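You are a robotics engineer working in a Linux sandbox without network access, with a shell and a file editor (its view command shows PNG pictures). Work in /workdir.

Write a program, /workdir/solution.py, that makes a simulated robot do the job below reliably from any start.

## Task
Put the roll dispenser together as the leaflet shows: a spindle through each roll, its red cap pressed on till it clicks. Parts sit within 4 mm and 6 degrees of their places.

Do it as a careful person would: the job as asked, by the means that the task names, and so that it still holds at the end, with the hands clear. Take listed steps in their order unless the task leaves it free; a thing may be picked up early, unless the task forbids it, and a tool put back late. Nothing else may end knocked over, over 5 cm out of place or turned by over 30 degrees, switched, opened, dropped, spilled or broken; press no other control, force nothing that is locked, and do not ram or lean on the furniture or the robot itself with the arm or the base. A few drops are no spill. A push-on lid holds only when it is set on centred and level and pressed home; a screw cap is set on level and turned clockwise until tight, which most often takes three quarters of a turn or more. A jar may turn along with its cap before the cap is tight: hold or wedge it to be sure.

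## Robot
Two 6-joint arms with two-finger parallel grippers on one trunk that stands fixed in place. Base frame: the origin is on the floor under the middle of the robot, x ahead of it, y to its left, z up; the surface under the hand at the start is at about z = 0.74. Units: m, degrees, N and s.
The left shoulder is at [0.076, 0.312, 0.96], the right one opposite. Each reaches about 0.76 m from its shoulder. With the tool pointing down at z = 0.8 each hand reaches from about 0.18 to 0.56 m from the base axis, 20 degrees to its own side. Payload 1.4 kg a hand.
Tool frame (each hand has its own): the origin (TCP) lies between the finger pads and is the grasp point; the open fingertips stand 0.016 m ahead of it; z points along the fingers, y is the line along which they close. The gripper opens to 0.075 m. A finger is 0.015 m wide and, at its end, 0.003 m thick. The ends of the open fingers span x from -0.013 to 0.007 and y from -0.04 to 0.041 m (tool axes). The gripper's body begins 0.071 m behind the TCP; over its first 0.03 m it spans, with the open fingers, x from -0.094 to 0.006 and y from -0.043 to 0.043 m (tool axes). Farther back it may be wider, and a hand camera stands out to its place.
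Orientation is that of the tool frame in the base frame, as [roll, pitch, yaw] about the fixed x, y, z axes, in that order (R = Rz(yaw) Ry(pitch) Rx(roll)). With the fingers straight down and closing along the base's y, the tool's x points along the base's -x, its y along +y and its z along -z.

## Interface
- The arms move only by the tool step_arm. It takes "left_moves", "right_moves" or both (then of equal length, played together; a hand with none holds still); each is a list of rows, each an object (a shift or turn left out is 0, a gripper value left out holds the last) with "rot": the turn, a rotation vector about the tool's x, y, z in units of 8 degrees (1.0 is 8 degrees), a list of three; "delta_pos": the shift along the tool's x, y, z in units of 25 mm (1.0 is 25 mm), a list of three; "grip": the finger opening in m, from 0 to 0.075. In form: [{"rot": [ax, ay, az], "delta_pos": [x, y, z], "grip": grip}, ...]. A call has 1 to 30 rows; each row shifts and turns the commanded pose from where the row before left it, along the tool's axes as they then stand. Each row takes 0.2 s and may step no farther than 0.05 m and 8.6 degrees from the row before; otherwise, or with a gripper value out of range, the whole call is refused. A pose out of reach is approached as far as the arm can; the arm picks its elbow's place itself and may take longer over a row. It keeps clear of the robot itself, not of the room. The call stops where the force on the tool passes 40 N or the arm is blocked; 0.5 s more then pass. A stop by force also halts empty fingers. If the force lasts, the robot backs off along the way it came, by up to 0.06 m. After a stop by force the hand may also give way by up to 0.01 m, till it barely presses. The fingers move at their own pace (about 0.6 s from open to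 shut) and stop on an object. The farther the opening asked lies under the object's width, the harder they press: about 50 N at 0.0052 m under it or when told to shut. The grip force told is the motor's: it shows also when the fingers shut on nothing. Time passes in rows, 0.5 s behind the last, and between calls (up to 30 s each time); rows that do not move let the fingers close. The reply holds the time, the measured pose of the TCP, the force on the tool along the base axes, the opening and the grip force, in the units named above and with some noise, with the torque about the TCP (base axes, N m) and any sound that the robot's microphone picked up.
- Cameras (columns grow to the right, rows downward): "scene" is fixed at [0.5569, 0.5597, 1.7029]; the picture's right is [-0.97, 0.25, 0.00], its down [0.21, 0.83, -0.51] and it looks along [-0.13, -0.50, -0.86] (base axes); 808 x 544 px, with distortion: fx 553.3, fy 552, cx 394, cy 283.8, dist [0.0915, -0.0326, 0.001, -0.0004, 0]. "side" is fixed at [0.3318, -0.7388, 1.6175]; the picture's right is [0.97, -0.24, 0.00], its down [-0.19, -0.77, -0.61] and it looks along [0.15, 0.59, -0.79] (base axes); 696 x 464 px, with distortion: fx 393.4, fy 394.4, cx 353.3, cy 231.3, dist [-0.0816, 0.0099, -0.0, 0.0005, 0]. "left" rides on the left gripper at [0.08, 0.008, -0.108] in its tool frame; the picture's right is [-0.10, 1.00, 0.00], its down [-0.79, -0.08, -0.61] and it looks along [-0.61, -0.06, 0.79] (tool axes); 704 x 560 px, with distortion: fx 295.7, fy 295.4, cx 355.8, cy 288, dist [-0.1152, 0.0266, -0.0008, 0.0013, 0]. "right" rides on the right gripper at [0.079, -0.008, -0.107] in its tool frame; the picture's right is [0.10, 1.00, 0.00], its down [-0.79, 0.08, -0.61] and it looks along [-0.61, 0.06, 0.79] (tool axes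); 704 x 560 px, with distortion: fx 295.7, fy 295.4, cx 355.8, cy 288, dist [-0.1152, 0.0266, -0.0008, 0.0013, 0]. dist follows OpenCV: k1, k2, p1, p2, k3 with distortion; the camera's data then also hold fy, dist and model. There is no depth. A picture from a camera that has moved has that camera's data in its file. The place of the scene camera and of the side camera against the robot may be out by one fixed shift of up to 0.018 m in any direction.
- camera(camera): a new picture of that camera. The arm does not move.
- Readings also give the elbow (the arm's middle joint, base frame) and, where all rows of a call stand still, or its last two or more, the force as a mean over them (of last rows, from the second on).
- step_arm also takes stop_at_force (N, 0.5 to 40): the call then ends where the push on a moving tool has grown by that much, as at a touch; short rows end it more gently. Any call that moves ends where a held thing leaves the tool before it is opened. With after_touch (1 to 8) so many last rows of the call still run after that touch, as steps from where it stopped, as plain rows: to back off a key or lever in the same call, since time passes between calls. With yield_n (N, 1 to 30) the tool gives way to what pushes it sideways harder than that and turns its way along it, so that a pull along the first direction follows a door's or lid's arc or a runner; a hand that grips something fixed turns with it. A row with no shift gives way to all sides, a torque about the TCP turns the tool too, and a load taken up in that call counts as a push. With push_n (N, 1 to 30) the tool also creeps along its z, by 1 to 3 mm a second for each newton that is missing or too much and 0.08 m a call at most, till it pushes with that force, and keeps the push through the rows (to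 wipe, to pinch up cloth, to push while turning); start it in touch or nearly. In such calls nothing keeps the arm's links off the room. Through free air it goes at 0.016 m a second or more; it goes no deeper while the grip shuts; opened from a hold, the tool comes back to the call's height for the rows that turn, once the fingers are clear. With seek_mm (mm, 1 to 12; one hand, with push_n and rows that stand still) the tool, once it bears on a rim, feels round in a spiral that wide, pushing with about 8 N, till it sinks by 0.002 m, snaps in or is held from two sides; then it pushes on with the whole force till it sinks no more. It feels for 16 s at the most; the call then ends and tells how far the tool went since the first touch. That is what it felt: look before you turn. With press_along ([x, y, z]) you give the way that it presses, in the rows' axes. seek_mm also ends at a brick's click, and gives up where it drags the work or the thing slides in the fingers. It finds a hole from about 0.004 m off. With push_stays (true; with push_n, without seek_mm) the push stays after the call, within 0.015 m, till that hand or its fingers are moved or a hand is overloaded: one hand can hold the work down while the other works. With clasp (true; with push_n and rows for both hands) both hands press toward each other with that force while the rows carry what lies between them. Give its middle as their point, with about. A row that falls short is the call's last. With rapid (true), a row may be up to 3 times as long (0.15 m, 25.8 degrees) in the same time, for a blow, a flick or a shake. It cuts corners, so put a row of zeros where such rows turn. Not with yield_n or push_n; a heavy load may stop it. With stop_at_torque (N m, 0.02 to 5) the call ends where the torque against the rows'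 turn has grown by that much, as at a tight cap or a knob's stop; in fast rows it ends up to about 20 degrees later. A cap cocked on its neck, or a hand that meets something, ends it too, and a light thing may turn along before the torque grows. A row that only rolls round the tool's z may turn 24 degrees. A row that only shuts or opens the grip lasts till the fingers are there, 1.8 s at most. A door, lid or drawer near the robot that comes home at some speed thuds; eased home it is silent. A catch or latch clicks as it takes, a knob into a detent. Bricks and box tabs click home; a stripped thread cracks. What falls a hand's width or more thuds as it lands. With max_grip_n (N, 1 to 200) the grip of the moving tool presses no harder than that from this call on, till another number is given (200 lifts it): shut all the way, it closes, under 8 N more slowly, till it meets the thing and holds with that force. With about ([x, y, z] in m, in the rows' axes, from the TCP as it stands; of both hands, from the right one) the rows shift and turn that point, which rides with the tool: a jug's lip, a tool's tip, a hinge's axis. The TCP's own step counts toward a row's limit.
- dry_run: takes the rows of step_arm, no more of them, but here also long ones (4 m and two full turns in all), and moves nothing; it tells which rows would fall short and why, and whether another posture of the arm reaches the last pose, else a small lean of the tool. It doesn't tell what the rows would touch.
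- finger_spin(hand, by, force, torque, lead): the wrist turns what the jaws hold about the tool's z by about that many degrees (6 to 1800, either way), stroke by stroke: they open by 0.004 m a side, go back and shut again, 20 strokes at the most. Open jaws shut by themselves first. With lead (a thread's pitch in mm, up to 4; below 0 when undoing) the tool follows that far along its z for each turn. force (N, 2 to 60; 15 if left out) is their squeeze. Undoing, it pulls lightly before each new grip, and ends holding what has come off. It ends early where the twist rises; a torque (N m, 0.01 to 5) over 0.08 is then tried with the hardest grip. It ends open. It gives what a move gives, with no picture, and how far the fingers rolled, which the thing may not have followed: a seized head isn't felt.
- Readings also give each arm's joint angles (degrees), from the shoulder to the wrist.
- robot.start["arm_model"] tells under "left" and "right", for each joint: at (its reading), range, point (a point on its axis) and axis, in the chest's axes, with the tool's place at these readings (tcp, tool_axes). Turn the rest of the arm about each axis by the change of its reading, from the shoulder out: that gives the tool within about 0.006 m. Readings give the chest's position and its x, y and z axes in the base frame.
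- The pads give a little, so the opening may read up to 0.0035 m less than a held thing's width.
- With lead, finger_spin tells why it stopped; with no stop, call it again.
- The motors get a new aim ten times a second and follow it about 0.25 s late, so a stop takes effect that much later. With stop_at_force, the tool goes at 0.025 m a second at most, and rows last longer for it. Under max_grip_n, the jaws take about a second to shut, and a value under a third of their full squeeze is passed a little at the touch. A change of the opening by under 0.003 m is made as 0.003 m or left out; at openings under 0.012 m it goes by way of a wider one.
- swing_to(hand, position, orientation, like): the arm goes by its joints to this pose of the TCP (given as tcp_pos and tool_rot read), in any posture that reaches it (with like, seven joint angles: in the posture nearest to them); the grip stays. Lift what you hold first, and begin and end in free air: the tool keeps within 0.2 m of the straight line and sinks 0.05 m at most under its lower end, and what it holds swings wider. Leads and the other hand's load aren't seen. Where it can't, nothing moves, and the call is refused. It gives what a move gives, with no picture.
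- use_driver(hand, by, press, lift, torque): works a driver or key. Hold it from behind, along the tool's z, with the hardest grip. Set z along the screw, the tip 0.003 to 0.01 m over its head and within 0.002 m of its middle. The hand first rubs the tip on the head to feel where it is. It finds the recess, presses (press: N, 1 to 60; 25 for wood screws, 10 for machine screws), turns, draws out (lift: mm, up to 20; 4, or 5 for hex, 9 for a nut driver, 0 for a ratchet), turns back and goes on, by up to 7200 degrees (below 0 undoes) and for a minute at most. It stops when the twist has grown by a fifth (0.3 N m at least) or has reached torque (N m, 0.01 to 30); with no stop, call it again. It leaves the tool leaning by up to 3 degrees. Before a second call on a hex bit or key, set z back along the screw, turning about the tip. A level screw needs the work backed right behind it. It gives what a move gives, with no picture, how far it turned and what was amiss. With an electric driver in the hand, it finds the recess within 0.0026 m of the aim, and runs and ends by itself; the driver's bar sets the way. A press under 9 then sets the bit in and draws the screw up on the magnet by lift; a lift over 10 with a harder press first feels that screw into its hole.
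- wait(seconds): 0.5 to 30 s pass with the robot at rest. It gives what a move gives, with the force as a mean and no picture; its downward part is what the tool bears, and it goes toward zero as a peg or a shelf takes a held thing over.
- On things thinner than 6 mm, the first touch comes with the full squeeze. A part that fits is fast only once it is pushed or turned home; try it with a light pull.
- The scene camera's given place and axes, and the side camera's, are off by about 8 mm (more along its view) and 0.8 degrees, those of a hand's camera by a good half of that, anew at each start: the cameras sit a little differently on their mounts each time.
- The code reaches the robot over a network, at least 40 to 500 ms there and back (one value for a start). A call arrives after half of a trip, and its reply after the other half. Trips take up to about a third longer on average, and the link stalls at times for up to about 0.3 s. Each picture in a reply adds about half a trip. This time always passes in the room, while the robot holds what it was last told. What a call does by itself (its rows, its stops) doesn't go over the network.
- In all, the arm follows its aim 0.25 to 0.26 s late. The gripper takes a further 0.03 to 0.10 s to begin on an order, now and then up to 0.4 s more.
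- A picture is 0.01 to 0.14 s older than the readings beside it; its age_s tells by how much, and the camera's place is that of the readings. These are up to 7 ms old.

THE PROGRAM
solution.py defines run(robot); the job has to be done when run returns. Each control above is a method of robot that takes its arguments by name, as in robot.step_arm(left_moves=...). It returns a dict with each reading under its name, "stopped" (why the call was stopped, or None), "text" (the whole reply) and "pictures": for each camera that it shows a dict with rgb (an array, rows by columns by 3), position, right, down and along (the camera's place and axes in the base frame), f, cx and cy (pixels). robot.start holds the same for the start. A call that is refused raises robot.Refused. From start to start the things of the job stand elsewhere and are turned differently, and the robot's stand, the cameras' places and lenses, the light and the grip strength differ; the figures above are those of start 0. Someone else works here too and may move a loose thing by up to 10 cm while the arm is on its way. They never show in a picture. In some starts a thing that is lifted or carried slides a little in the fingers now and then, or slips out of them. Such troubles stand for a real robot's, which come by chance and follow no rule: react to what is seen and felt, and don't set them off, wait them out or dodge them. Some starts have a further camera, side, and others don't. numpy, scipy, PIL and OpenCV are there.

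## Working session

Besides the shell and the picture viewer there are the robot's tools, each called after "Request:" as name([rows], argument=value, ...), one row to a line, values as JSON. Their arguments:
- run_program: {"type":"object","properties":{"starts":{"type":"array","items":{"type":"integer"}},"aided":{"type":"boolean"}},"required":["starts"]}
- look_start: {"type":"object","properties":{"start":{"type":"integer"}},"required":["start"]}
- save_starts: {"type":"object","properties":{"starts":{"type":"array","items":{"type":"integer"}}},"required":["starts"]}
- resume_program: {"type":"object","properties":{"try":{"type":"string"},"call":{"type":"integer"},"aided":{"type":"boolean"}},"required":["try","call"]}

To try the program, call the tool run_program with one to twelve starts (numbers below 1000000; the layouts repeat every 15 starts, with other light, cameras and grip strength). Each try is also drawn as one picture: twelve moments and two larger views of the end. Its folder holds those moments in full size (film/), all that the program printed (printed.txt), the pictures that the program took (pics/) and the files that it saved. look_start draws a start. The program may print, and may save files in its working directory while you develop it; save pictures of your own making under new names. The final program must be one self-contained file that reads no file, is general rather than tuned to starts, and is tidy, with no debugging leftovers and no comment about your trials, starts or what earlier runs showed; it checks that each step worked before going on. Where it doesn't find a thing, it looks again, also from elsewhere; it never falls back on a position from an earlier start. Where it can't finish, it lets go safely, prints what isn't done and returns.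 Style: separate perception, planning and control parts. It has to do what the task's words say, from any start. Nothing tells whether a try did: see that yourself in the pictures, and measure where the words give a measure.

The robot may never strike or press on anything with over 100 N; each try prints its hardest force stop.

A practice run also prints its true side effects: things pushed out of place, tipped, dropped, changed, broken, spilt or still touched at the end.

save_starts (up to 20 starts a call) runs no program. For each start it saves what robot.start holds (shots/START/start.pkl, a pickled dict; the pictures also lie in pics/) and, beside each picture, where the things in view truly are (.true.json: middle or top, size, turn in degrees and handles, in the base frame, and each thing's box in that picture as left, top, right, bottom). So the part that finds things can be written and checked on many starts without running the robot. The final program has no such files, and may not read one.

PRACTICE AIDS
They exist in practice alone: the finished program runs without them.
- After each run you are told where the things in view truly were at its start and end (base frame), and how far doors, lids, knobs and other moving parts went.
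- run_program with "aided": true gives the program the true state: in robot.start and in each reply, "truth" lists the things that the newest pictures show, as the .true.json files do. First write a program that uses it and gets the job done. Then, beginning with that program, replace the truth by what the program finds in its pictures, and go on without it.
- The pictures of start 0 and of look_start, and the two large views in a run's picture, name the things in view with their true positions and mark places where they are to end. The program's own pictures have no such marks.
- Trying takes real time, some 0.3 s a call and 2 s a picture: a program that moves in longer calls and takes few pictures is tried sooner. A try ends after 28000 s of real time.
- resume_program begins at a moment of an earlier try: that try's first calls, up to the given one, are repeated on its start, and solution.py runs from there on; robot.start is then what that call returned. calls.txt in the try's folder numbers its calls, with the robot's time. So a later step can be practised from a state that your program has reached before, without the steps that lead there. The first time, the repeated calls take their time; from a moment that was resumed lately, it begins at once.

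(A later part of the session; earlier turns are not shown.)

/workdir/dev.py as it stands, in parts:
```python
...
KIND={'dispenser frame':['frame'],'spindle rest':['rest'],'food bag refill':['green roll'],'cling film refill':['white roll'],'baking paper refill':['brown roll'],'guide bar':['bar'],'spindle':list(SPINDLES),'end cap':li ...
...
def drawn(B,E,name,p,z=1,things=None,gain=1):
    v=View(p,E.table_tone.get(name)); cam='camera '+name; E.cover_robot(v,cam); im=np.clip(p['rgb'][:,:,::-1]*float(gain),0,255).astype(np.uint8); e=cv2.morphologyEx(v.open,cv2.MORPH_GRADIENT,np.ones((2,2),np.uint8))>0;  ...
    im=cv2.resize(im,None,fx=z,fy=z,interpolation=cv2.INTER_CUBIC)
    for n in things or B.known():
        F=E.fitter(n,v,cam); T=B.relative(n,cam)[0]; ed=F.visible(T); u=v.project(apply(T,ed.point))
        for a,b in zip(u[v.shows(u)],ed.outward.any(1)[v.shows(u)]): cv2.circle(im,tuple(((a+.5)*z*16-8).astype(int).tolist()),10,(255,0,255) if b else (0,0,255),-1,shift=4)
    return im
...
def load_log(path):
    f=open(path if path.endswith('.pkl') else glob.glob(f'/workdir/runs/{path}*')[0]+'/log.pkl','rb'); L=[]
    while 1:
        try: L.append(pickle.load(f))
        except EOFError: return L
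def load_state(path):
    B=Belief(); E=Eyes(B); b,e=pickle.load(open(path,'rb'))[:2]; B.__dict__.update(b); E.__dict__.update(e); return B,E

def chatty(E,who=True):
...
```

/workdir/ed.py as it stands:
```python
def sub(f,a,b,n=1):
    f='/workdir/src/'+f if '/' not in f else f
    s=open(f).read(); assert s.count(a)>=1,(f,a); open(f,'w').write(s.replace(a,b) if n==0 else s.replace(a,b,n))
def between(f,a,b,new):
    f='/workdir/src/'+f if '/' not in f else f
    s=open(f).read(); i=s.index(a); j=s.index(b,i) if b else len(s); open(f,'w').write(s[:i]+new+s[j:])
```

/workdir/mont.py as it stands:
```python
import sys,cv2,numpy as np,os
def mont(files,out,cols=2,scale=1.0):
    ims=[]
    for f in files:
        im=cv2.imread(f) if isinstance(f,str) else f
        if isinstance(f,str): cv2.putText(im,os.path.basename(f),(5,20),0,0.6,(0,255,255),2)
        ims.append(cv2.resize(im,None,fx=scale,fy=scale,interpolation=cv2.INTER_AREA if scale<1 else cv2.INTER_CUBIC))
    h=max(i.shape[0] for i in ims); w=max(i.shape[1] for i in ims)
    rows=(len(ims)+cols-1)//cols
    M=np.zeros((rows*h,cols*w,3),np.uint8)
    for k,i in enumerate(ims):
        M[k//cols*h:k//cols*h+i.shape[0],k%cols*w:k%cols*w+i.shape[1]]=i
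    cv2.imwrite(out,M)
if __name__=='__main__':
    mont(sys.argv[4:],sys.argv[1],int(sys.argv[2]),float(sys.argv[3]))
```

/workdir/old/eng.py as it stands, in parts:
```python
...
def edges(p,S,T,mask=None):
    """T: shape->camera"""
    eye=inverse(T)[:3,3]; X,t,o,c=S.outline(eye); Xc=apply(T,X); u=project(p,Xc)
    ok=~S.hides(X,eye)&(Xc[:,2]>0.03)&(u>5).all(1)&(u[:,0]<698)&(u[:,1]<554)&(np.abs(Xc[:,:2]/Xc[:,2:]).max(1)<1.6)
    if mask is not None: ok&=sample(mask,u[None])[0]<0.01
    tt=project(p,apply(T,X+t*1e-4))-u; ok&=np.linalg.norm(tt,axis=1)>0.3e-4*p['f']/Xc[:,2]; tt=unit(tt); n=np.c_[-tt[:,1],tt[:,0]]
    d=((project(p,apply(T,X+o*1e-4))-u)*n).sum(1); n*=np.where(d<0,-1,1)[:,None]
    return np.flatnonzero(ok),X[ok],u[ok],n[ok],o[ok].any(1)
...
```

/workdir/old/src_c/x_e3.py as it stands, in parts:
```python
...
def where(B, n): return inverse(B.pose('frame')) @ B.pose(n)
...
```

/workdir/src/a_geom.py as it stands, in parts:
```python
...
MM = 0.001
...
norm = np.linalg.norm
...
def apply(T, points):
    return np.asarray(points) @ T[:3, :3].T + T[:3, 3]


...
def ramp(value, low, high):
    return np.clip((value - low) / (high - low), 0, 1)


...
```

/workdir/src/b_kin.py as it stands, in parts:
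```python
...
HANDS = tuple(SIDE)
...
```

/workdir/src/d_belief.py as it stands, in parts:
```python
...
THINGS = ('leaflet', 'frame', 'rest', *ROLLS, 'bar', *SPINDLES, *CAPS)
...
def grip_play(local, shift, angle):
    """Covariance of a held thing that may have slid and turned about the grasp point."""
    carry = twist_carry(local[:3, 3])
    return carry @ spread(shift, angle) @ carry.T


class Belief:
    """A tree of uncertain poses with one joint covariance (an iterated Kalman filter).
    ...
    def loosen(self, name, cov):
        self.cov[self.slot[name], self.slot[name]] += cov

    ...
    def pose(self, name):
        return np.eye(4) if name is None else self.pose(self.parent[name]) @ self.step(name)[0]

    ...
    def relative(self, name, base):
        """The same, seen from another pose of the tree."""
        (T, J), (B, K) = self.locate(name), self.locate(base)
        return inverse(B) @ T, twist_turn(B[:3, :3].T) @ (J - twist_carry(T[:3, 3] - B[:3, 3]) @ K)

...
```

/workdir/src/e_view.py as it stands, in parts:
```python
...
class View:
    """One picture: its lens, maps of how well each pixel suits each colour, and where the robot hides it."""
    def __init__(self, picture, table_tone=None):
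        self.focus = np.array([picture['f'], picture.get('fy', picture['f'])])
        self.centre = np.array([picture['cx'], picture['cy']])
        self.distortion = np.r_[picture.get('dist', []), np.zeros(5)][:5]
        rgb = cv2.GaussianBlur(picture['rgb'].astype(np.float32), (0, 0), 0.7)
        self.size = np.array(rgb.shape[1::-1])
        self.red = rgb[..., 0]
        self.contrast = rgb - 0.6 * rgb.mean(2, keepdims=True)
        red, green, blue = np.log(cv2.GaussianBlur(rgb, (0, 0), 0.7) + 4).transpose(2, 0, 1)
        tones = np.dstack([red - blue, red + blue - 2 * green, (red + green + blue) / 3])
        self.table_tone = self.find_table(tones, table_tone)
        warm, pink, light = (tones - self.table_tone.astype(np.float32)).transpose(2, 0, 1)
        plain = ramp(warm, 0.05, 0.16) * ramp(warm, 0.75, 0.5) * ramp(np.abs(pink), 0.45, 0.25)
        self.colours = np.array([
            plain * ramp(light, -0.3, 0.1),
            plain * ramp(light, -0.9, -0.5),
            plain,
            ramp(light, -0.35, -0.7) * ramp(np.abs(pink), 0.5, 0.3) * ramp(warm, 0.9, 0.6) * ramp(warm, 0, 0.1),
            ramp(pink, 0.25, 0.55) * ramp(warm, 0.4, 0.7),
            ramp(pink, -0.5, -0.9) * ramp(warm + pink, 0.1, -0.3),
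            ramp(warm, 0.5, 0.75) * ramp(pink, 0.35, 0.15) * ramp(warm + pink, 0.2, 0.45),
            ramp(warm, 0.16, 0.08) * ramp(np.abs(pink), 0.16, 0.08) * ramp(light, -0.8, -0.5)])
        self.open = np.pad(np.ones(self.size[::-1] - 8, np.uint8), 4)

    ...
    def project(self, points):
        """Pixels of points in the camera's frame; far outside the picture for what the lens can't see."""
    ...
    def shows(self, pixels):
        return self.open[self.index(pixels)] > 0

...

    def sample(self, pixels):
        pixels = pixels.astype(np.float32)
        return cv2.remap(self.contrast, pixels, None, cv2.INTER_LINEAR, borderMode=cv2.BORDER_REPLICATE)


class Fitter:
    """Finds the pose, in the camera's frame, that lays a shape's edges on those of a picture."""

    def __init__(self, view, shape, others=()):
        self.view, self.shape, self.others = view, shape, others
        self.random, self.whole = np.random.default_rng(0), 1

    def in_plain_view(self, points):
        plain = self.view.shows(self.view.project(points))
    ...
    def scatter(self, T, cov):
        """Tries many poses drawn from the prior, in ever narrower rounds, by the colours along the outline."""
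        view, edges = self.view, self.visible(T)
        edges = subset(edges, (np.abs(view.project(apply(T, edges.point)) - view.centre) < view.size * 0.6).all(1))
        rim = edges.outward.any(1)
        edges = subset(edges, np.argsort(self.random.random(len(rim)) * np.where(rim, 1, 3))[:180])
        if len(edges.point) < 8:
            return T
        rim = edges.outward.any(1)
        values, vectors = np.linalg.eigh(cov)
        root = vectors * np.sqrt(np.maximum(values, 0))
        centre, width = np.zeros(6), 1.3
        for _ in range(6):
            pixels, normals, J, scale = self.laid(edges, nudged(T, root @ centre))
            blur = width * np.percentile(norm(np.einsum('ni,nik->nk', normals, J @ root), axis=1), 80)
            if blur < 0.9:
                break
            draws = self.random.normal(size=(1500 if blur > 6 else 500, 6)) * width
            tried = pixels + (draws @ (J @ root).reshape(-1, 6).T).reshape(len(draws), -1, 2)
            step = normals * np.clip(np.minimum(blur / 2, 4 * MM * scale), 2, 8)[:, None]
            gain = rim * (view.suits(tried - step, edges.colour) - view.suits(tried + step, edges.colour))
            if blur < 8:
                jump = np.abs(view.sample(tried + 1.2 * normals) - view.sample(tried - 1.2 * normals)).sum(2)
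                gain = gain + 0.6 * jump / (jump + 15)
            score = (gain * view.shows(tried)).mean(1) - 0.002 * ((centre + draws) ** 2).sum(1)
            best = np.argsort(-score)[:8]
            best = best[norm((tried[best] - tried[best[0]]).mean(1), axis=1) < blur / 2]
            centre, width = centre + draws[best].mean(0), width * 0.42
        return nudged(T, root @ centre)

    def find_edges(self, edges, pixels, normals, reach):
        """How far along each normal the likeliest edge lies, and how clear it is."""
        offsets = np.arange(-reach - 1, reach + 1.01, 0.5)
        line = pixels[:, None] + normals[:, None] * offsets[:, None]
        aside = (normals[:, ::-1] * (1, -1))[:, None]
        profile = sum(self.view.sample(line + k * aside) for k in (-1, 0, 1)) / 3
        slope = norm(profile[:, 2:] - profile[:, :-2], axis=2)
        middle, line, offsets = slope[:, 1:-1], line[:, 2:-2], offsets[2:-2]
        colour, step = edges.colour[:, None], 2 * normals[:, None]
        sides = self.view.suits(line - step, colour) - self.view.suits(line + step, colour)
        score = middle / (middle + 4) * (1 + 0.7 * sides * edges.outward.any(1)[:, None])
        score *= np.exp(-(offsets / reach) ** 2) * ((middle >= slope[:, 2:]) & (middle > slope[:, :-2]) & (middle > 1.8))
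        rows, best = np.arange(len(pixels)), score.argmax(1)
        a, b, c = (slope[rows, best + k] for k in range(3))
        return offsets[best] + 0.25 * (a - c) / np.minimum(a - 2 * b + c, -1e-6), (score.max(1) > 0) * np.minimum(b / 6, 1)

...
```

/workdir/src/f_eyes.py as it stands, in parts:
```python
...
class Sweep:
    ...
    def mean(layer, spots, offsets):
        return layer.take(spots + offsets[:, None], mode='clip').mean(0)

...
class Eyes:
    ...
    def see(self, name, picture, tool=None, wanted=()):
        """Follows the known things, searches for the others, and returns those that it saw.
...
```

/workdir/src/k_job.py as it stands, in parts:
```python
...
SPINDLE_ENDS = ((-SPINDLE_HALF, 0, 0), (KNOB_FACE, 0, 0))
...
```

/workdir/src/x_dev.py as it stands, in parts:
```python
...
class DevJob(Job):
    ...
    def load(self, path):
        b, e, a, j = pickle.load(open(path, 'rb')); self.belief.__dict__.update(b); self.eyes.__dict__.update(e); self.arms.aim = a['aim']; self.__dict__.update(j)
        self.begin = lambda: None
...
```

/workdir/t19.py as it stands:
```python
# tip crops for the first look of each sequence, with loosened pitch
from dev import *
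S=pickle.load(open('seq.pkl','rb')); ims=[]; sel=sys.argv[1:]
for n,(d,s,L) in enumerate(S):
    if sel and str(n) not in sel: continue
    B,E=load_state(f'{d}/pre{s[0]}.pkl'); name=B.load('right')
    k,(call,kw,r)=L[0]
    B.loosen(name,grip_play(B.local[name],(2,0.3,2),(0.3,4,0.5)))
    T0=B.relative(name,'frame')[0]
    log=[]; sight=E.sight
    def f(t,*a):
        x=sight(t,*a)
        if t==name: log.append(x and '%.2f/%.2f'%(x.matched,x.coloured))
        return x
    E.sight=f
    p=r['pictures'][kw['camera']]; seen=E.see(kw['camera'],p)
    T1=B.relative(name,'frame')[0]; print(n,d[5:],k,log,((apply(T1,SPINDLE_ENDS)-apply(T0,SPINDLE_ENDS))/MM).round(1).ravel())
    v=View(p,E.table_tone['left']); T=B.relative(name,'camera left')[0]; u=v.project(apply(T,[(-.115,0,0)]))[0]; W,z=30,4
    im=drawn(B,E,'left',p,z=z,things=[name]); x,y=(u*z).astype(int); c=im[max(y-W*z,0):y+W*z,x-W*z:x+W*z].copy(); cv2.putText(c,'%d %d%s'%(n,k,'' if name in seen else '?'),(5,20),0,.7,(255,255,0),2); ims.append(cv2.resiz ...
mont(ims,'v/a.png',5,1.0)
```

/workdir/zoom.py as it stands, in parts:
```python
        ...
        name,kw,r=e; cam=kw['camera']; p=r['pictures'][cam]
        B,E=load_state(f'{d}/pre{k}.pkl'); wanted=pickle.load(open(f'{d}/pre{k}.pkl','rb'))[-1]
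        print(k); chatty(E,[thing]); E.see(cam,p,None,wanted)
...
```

View /workdir/v/a.png

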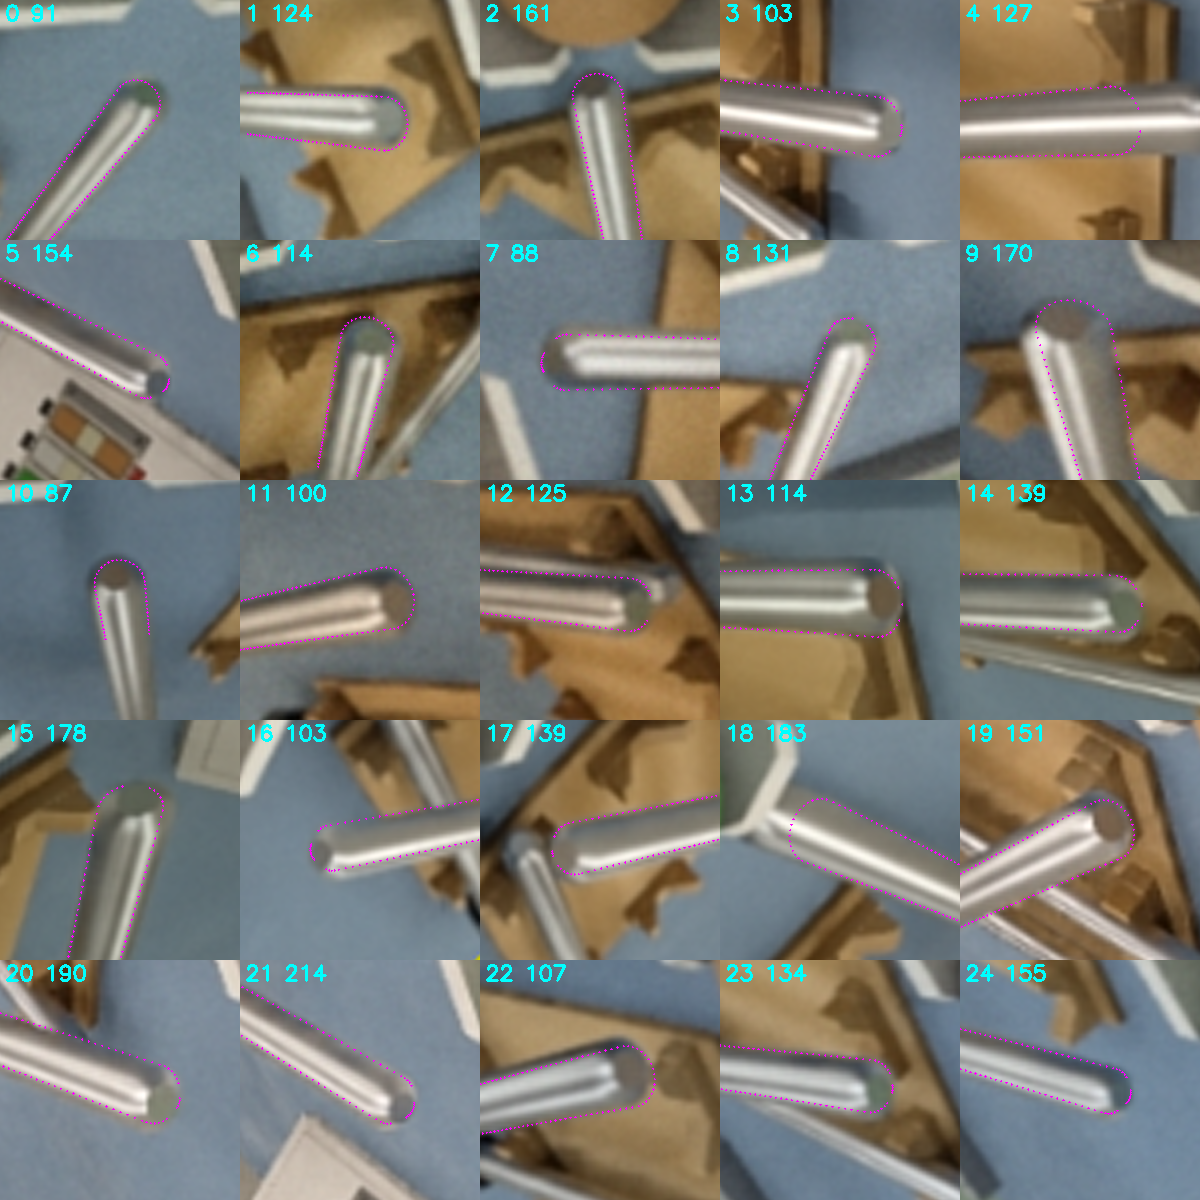

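```bash
cd /workdir && cat > t20.py <<'E'
# true centre of the held thing in the believed tool frame, look by look
from dev import *
import re
for d in sorted(glob.glob('runs/01[01]*')):
    f=open(d+'/log.pkl','rb'); k=-1; out=[]; last=None; shown=False
    while 1:
        try: name,kw,r=pickle.load(f); k+=1
        except Exception: break
        if name!='camera' or not os.path.exists(f'{d}/pre{k}.pkl'): continue
        b=pickle.load(open(f'{d}/pre{k}.pkl','rb'))[0]
        if not any(b['parent'].get(n) in HANDS for n in THINGS): last=None; continue
        if 'B' not in globals(): B=Belief()
        B.__dict__.update(b)
        for h in HANDS:
            n=B.load(h)
            if not n or n=='frame': continue
            c=[t for t in r['truth'] if n in KIND.get(t['name'],[]) and 'centre' in t]
            if not c: continue
            T=B.pose(n); t=min(c,key=lambda t:norm(t['centre']-T[:3,3]))
            e=T[:3,:3].T@(t['centre']-T[:3,3])/MM
            if n!=last: out.append('%s@%d[%s]%s'%(n.replace('spindle ','s').replace(' roll','').replace('ap ',''),k,','.join('%d'%x for x in e.round()),t.get('tilt','')))
            last=n
    print(d[5:],' '.join(out))
print(t)
E
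python3 t20.py
```

```text
010_start13 green@38[0,-7,0]1 white@54[-2,6,0]21 brown@73[-2,6,0]3 s3@91[-2,3,1]90 s2@124[-2,2,1]91 s1@161[-2,4,-7]95 c3@188[0,7,0]90 c2@227[3,6,-1]90 c1@258[1,5,1]90 c1@335[-1,-4,-1]90 bar@367[-3,-6,3]2 bar@435[1,-6,0]0
010_start7 green@25[0,-10,0]1 green@52[5,2,0]0 white@68[-5,-3,1]45 brown@87[-5,-3,1]1 s2@103[-8,0,0]92 s1@127[-8,3,-1]92 s3@154[-10,0,3]92 c2@198[-6,-8,-1]90 c3@231[0,-10,-1]90 c1@261[-11,0,1]90 c1@275[-12,0,0]90 bar@323[-7,-3,1]1 bar@395[-4,-1,0]0
011_start15 green@24[0,3,-6]1 green@54[-6,-8,-4]2 white@71[4,6,-2]15 brown@96[3,7,0]1 s2@114[4,6,1]90
011_start16 green@39[0,0,1]12 white@55[-3,0,1]1 brown@71[0,0,1]1 s3@88[-1,-2,-6]96 s2@131[0,1,-1]92 s1@170[2,1,-3]92 c3@199[1,0,-1]90 c1@266[0,-1,1]91 c1@278[0,0,0]90 c2@307[0,0,1]92 c2@321[1,-1,0]90 bar@354[0,-1,2]0 bar@369[-1,1,1]1
011_start17 green@40[2,6,0]1 white@55[4,6,1]13 brown@69[4,6,1]1 s1@87[4,6,0]90
011_start18 green@37[-1,-4,0]1 white@52[-6,-2,0]2 white@65[0,3,-1]1 brown@82[-1,3,1]1 s3@100[3,6,-1]90 s2@125[0,4,0]90 green@213[4,2,8]1 brown@254[4,-4,5]39 green@274[0,4,2]10
011_start19 brown@23[5,2,1]6 green@49[-6,0,-2]1 white@64[9,-3,-2]5 white@78[-7,2,0]1 brown@95[-7,1,1]23 s1@114[-6,2,0]90 s2@139[-6,1,0]92 s3@178[-6,1,1]92 c3@200[-2,1,-1]90 c2@253[-3,3,-1]90 c1@282[-2,2,0]90 bar@314[-5,2,1]0
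011_start20 green@52[8,4,-3]23 white@69[-10,-5,2]19 brown@86[-8,-4,2]6 s2@103[-7,0,-1]92 s3@139[-11,-3,1]92 s1@183[-10,-2,-11]96 c2@251[-9,-9,0]90 c3@279[0,-10,0]90 c1@311[-1,-11,0]90 c1@326[-3,-11,-1]90 c1@410[-7,-10,1]90 c1@425[-5,-11,-1]90 bar@481[7,-12,3]2 bar@494[8,3,1]1
011_start23 green@24[1,8,-1]1 brown@37[-1,0,-1]0 green@88[-4,3,1]4 white@107[-5,3,1]159 brown@133[-3,3,1]1 s1@151[-3,6,-1]94 s2@190[1,8,-2]94 s3@214[-2,6,-3]92 c3@241[-1,0,0]90 c2@279[-2,-1,0]90 c1@311[3,1,1]90 c1@325[1,0,0]90 c1@349[-1,-1,0]90 bar@379[2,-11,0]0 bar@393[1,-2,1]0
011_start25 green@39[1,0,1]1 white@55[2,-1,1]22 white@67[-1,0,0]23 brown@83[0,0,0]0 s1@107[-1,-3,-1]92 s2@134[1,-3,-1]91 s3@155[0,-5,0]92
{'name': 'spindle', 'centre': [0.431, 0.301, 0.779], 'size': [0.028, 0.028, 0.266], 'yaw': 158.0, 'tilt': 91, 'foot_top_z': [0.763, 0.794]}
```

```bash
cd /workdir && cat > t21.py <<'E'
from dev import *
S=pickle.load(open('seq.pkl','rb')); ims=[]
for n in map(int,sys.argv[1:]):
    d,s,L=S[n]
    B,E=load_state(f'{d}/pre{s[0]}.pkl'); name=B.load('right')
    k,(call,kw,r)=L[0]; p=r['pictures'][kw['camera']]
    B.loosen(name,grip_play(B.local[name],(2,0.3,2),(0.3,4,0.5)))
    keep=B.parent.pop(name); E.search=lambda *a: False; E.see('left',p); B.parent[name]=keep; del E.search
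    v=View(p,E.table_tone['left']); T=B.relative(name,'camera left')[0]; u=v.project(apply(T,SPINDLE_ENDS)); z=2.2
    x0,y0=((u.min(0)-50).clip(0)*z).astype(int); x1,y1=((u.max(0)+50)*z).astype(int)
    a=drawn(B,E,'left',p,z=z,things=[name])[y0:y1,x0:x1]; chatty(E,[name]); E.see('left',p)
    b=drawn(B,E,'left',p,z=z,things=[name])[y0:y1,x0:x1]
    c=cv2.resize((v.colours[STEEL]*255).astype(np.uint8),None,fx=z,fy=z)[y0:y1,x0:x1]
    ims+=[cv2.copyMakeBorder(i,0,max(0,420-i.shape[0]),0,max(0,560-i.shape[1]),0)[:420,:560] for i in (a,b,cv2.cvtColor(c,cv2.COLOR_GRAY2BGR))]
mont(ims,'v/a.png',3,1.0)
E
python3 t21.py 3 4 18
```

```text
    spindle 2 left sd10.2 175 m0.54 c1.00 e46 sh0.80 surp 1.2 [ 509.74 -142.32  819.24]
    spindle 2 left sd20.4 171 m0.89 c0.98 e139 sh0.91 surp 12.3 [ 498.01 -113.74  831.87]
    spindle 1 left sd10.3 142 m0.92 c0.98 e121 sh0.88 surp 4.7 [ 457.86 -153.29  830.37]
    spindle 1 left sd10.1 140 m0.96 c0.99 e131 sh0.88 surp 3.3 [ 534.41 -417.79  805.42]
```

View /workdir/v/a.png

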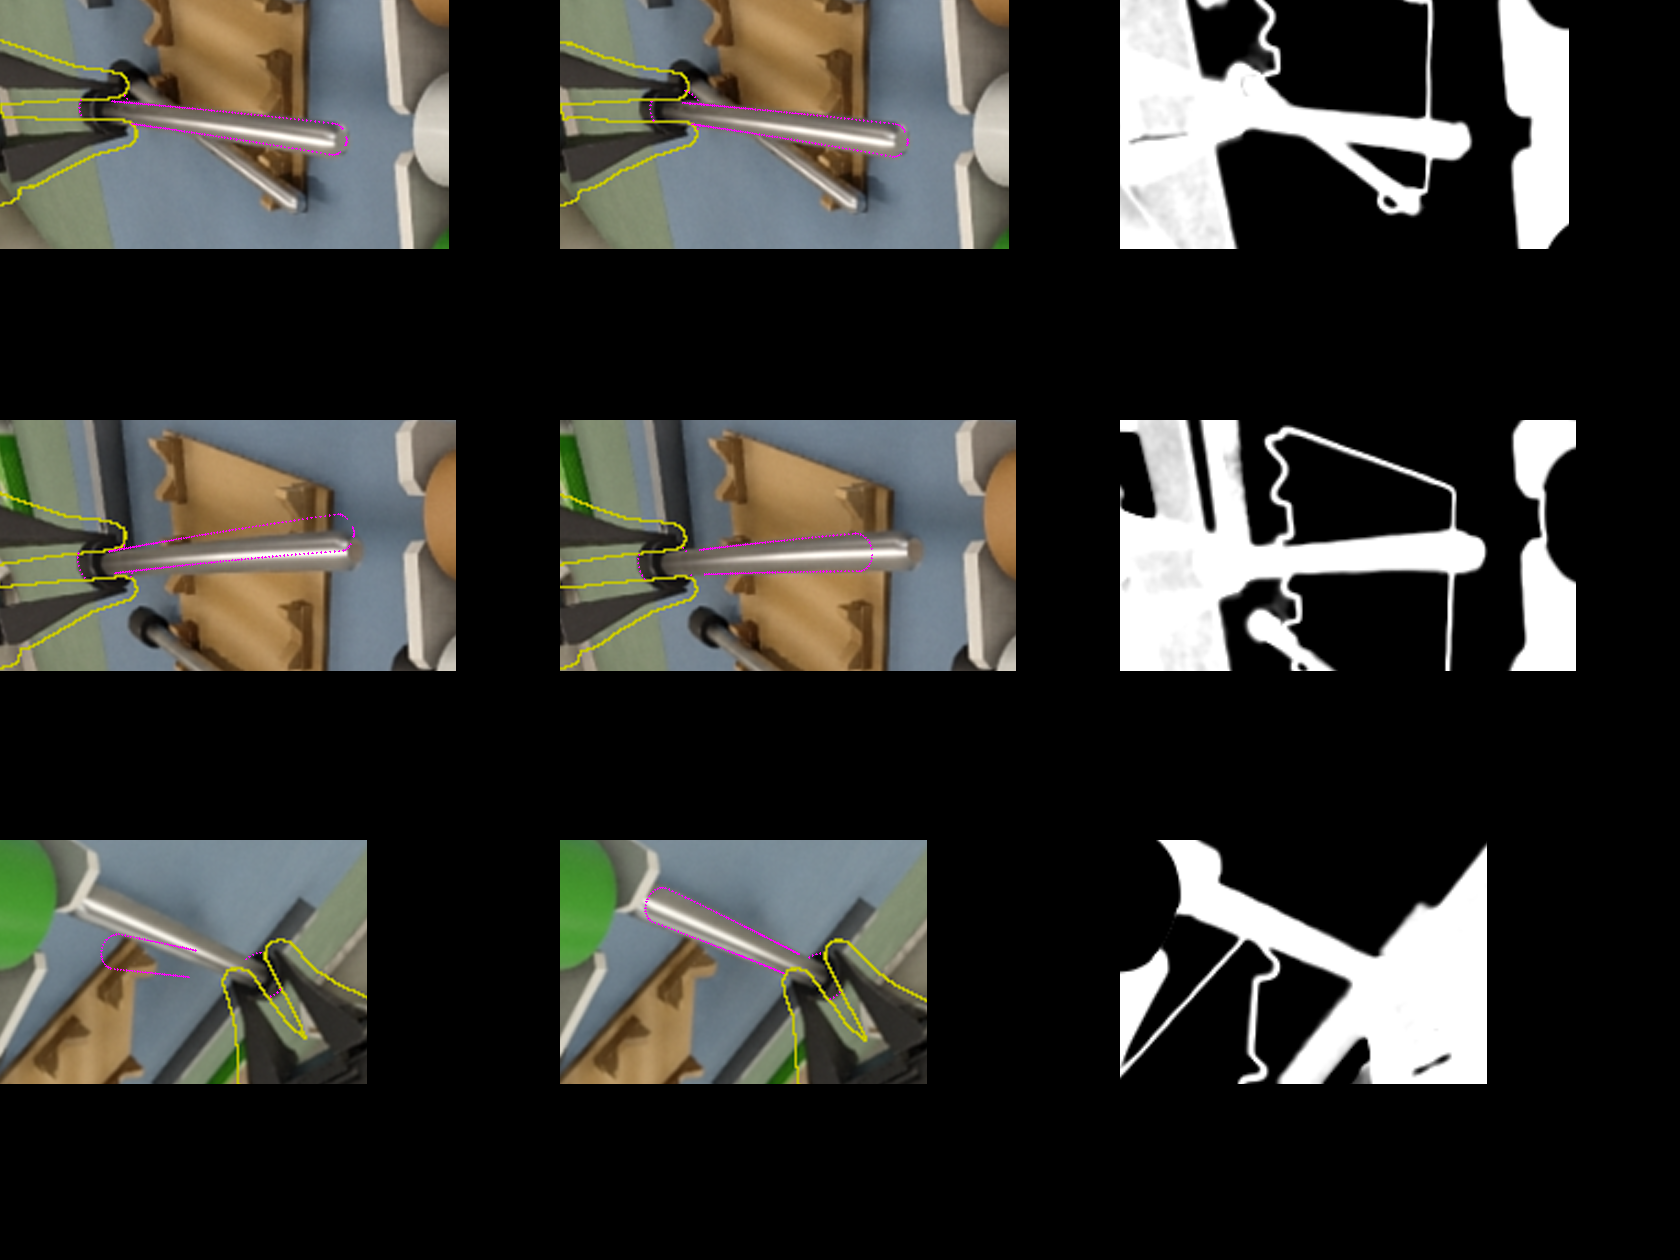

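```bash
cd /workdir && python3 - <<'E'
from ed import *
sub('e_view.py',"""            blur = width * np.percentile(norm(np.einsum('ni,nik->nk', normals, J @ root), axis=1), 80)
            if blur < 0.9:
                break
""","""            across = np.einsum('ni,nik->nk', normals, J @ root)
            blur = width * np.percentile(norm(across, axis=1), 80)
            if blur < 0.9:
                break
            weight = (across @ np.linalg.inv(across.T @ across + 30 * np.eye(6)) * across).sum(1)
            weight = 0.6 * weight / weight.sum() + 0.4 / len(weight)
""")
sub('e_view.py',"score = (gain * view.shows(tried)).mean(1) - 0.002","score = (gain * view.shows(tried)) @ weight - 0.002")
E
sed -i 's/(0.3,4,0.5)/(0.3,4,1.0)/' t19.py t21.py; python3 t19.py
```

```text
0 010_start13 91 ['0.92/0.99'] [ 0.3 -2.8  0.7  0.3 -1.2  0.9]
1 010_start13 124 ['0.95/0.98'] [ 0.  -2.  -0.2  0.   1.1  0.5]
2 010_start13 161 ['0.91/1.00'] [  0.5   1.5 -16.   -0.3   0.   -1.2]
3 010_start7 103 [None, '0.90/0.98'] [-10.3  -1.8   7.  -10.2   0.8  -2.7]
4 010_start7 127 ['0.65/0.99'] [ 0.4  8.  -3.4  0.2  0.1 -0.1]
5 010_start7 154 ['0.93/0.98'] [ 0.7  0.7  1.3  0.7 -0.3 -0.1]
6 011_start15 114 ['0.85/0.99'] [-0.   2.1 -2.8 -0.   0.  -0.3]
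7 011_start16 88 ['0.80/0.94'] [  1.2  -5.  -13.1  -0.1   1.2   0.5]
8 011_start16 131 [None, None] [-0.  -0.1  0.  -0.   0.   0. ]
9 011_start16 170 [None, '0.92/0.97'] [-6.5  5.2 -3.  -6.6  1.3  3.2]
10 011_start17 87 ['1.00/0.96'] [0.2 1.1 0.2 0.2 0.1 1.3]
11 011_start18 100 ['0.94/0.99'] [ 0.6  1.5 -1.4  0.6 -1.7  0.5]
12 011_start18 125 [None, None] [ 0.1 -0.1 -0.   0.1 -0.3 -0. ]
13 011_start19 114 ['0.92/0.97'] [ 0.3  2.7 -1.7  0.3  1.6  1.3]
14 011_start19 139 ['0.87/1.00'] [ 0.4  0.1 -2.   0.4  0.  -0. ]
15 011_start19 178 ['0.92/1.00'] [-0.1 -1.3 -0.7 -0.1  0.3  0.9]
16 011_start20 103 ['0.91/1.00'] [ 1.8  1.9 -3.8  1.6  1.5 -0.5]
17 011_start20 139 ['0.93/0.99'] [ 0.1 -3.2 -1.8  0.1  0.5 -0.9]
18 011_start20 183 ['0.93/0.99'] [ 0.7 10.9 -8.5  0.1 -0.3  0.3]
19 011_start23 151 ['0.87/0.97'] [ 0.  -2.6 -3.8 -0.3  1.9  0.1]
20 011_start23 190 ['0.85/1.00'] [ 1.   0.2 -2.   0.8 -0.7  0.4]
21 011_start23 214 ['0.97/1.00'] [ 0.5 -0.8 -1.6  0.4 -0.2 -0.4]
22 011_start25 107 ['0.83/0.98'] [-0.9  0.5 -2.1 -0.9  1.6 -0.7]
23 011_start25 134 ['0.82/0.99'] [ 0.  -0.1 -2.1 -0.   0.1 -0.3]
24 011_start25 155 ['0.85/0.92'] [ 1.  -2.3 -3.1  0.9 -0.3 -0.1]
```

View /workdir/v/a.png

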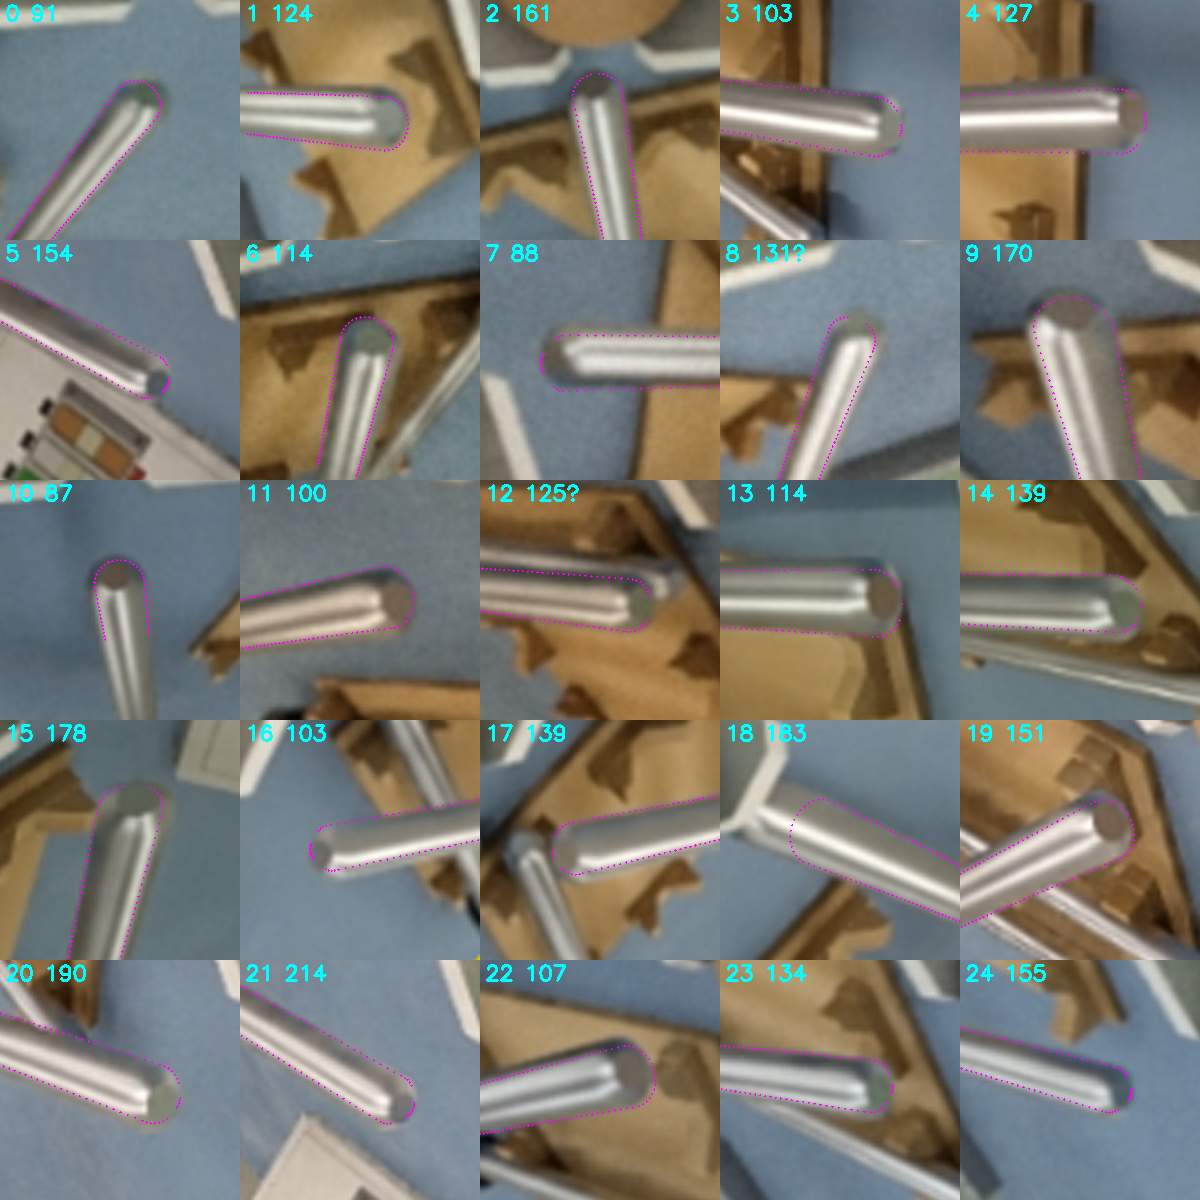

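```bash
cd /workdir && python3 - <<'E'
from ed import *
sub('e_view.py',"""        self.contrast = rgb - 0.6 * rgb.mean(2, keepdims=True)
""","")
sub('e_view.py',"""        plain = ramp(warm, 0.05, 0.16)""","""        self.contrast = np.dstack([rgb - 0.6 * rgb.mean(2, keepdims=True), 80 * warm])
        plain = ramp(warm, 0.05, 0.16)""")
between('e_view.py',"    def sample(self, pixels):","class Fitter",'''    def sample(self, pixels):
        pixels = pixels.astype(np.float32)
        return cv2.remap(self.contrast, pixels, None, cv2.INTER_LINEAR, borderMode=cv2.BORDER_REPLICATE)

    @staticmethod
    def channels(colour):
        """How much each channel of a sample counts; steel has bright streaks, so its edges are told by hue."""
        return np.where(colour[:, None] == STEEL, np.float32([0.1, 0.1, 0.1, 1]), np.float32([1, 1, 1, 0]))


''')
sub('e_view.py',"jump = np.abs(view.sample(tried + 1.2 * normals) - view.sample(tried - 1.2 * normals)).sum(2)",
"""jump = view.sample(tried + 1.2 * normals) - view.sample(tried - 1.2 * normals)
                jump = (np.abs(jump) * view.channels(edges.colour)).sum(2)""")
sub('e_view.py',"slope = norm(profile[:, 2:] - profile[:, :-2], axis=2)","slope = norm((profile[:, 2:] - profile[:, :-2]) * self.view.channels(edges.colour)[:, None], axis=2)")
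E
python3 t19.py
```

```text
0 010_start13 91 ['0.88/1.00'] [ 0.1 -1.6  1.9  0.1 -1.2  0.7]
1 010_start13 124 ['0.77/0.98'] [-0.2 -3.3 -0.6 -0.2  0.4  0.2]
2 010_start13 161 [None, '0.72/1.00'] [ -2.9   0.2 -13.2  -3.6  -0.1  -0.6]
3 010_start7 103 [None, None] [ 0.2  0.1  0.3  0.2 -0.1  0.5]
4 010_start7 127 [None, '0.85/0.99'] [-6.8  6.1  2.5 -6.8  1.2  1.4]
5 010_start7 154 ['0.89/0.99'] [-0.7 -1.3  2.3 -0.6  0.5  1. ]
6 011_start15 114 ['0.67/0.99'] [-0.5  2.4 -2.7 -0.5  1.3  0.7]
7 011_start16 88 ['0.73/0.99'] [  2.3  -2.7 -11.9   1.3  -0.6  -0.6]
8 011_start16 131 [None, None] [ 0.1  0.1 -0.   0.1  0.2  0. ]
9 011_start16 170 [None, None] [0.  0.1 0.  0.  0.1 0. ]
10 011_start17 87 ['0.73/0.93'] [-0.2 -0.4  1.4 -0.2  0.2  1. ]
11 011_start18 100 ['0.99/0.99'] [-0.3  2.   1.4 -0.3 -0.6  0.7]
12 011_start18 125 [None, None] [ 0.1 -0.1 -0.   0.1 -0.3 -0.1]
13 011_start19 114 ['0.71/0.99'] [ 0.2  2.  -1.4  0.2 -0.1  0.7]
14 011_start19 139 ['0.82/0.99'] [-0.6  0.3 -2.5 -0.7  1.2  0.3]
15 011_start19 178 [None, '0.70/0.99'] [-5.3 -2.3  2.5 -5.3  0.5  1.9]
16 011_start20 103 [None, None] [ 0.3  0.6  0.1  0.3  0.6 -0.1]
17 011_start20 139 [None, None] [ 0.3  0.3 -0.1  0.3  0.3 -0.1]
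18 011_start20 183 ['0.75/0.99'] [ 0.7 12.   0.8  0.3  0.2  1.1]
19 011_start23 151 [None, None] [0.  0.2 0.1 0.  0.3 0.1]
20 011_start23 190 ['0.64/1.00'] [ 0.3  0.6  0.   0.3 -1.  -0.6]
21 011_start23 214 ['0.74/0.99'] [-1.1 -1.6  0.6 -1.1  0.7  0.6]
22 011_start25 107 [None, '0.79/0.99'] [-4.2 -1.2 -0.5 -4.2 -0.2 -1. ]
23 011_start25 134 [None, None] [ 0.2  0.2 -0.   0.2  0.2 -0.1]
24 011_start25 155 ['0.70/0.97'] [ 0.7 -5.7  1.9  0.7 -0.5 -4.2]
```

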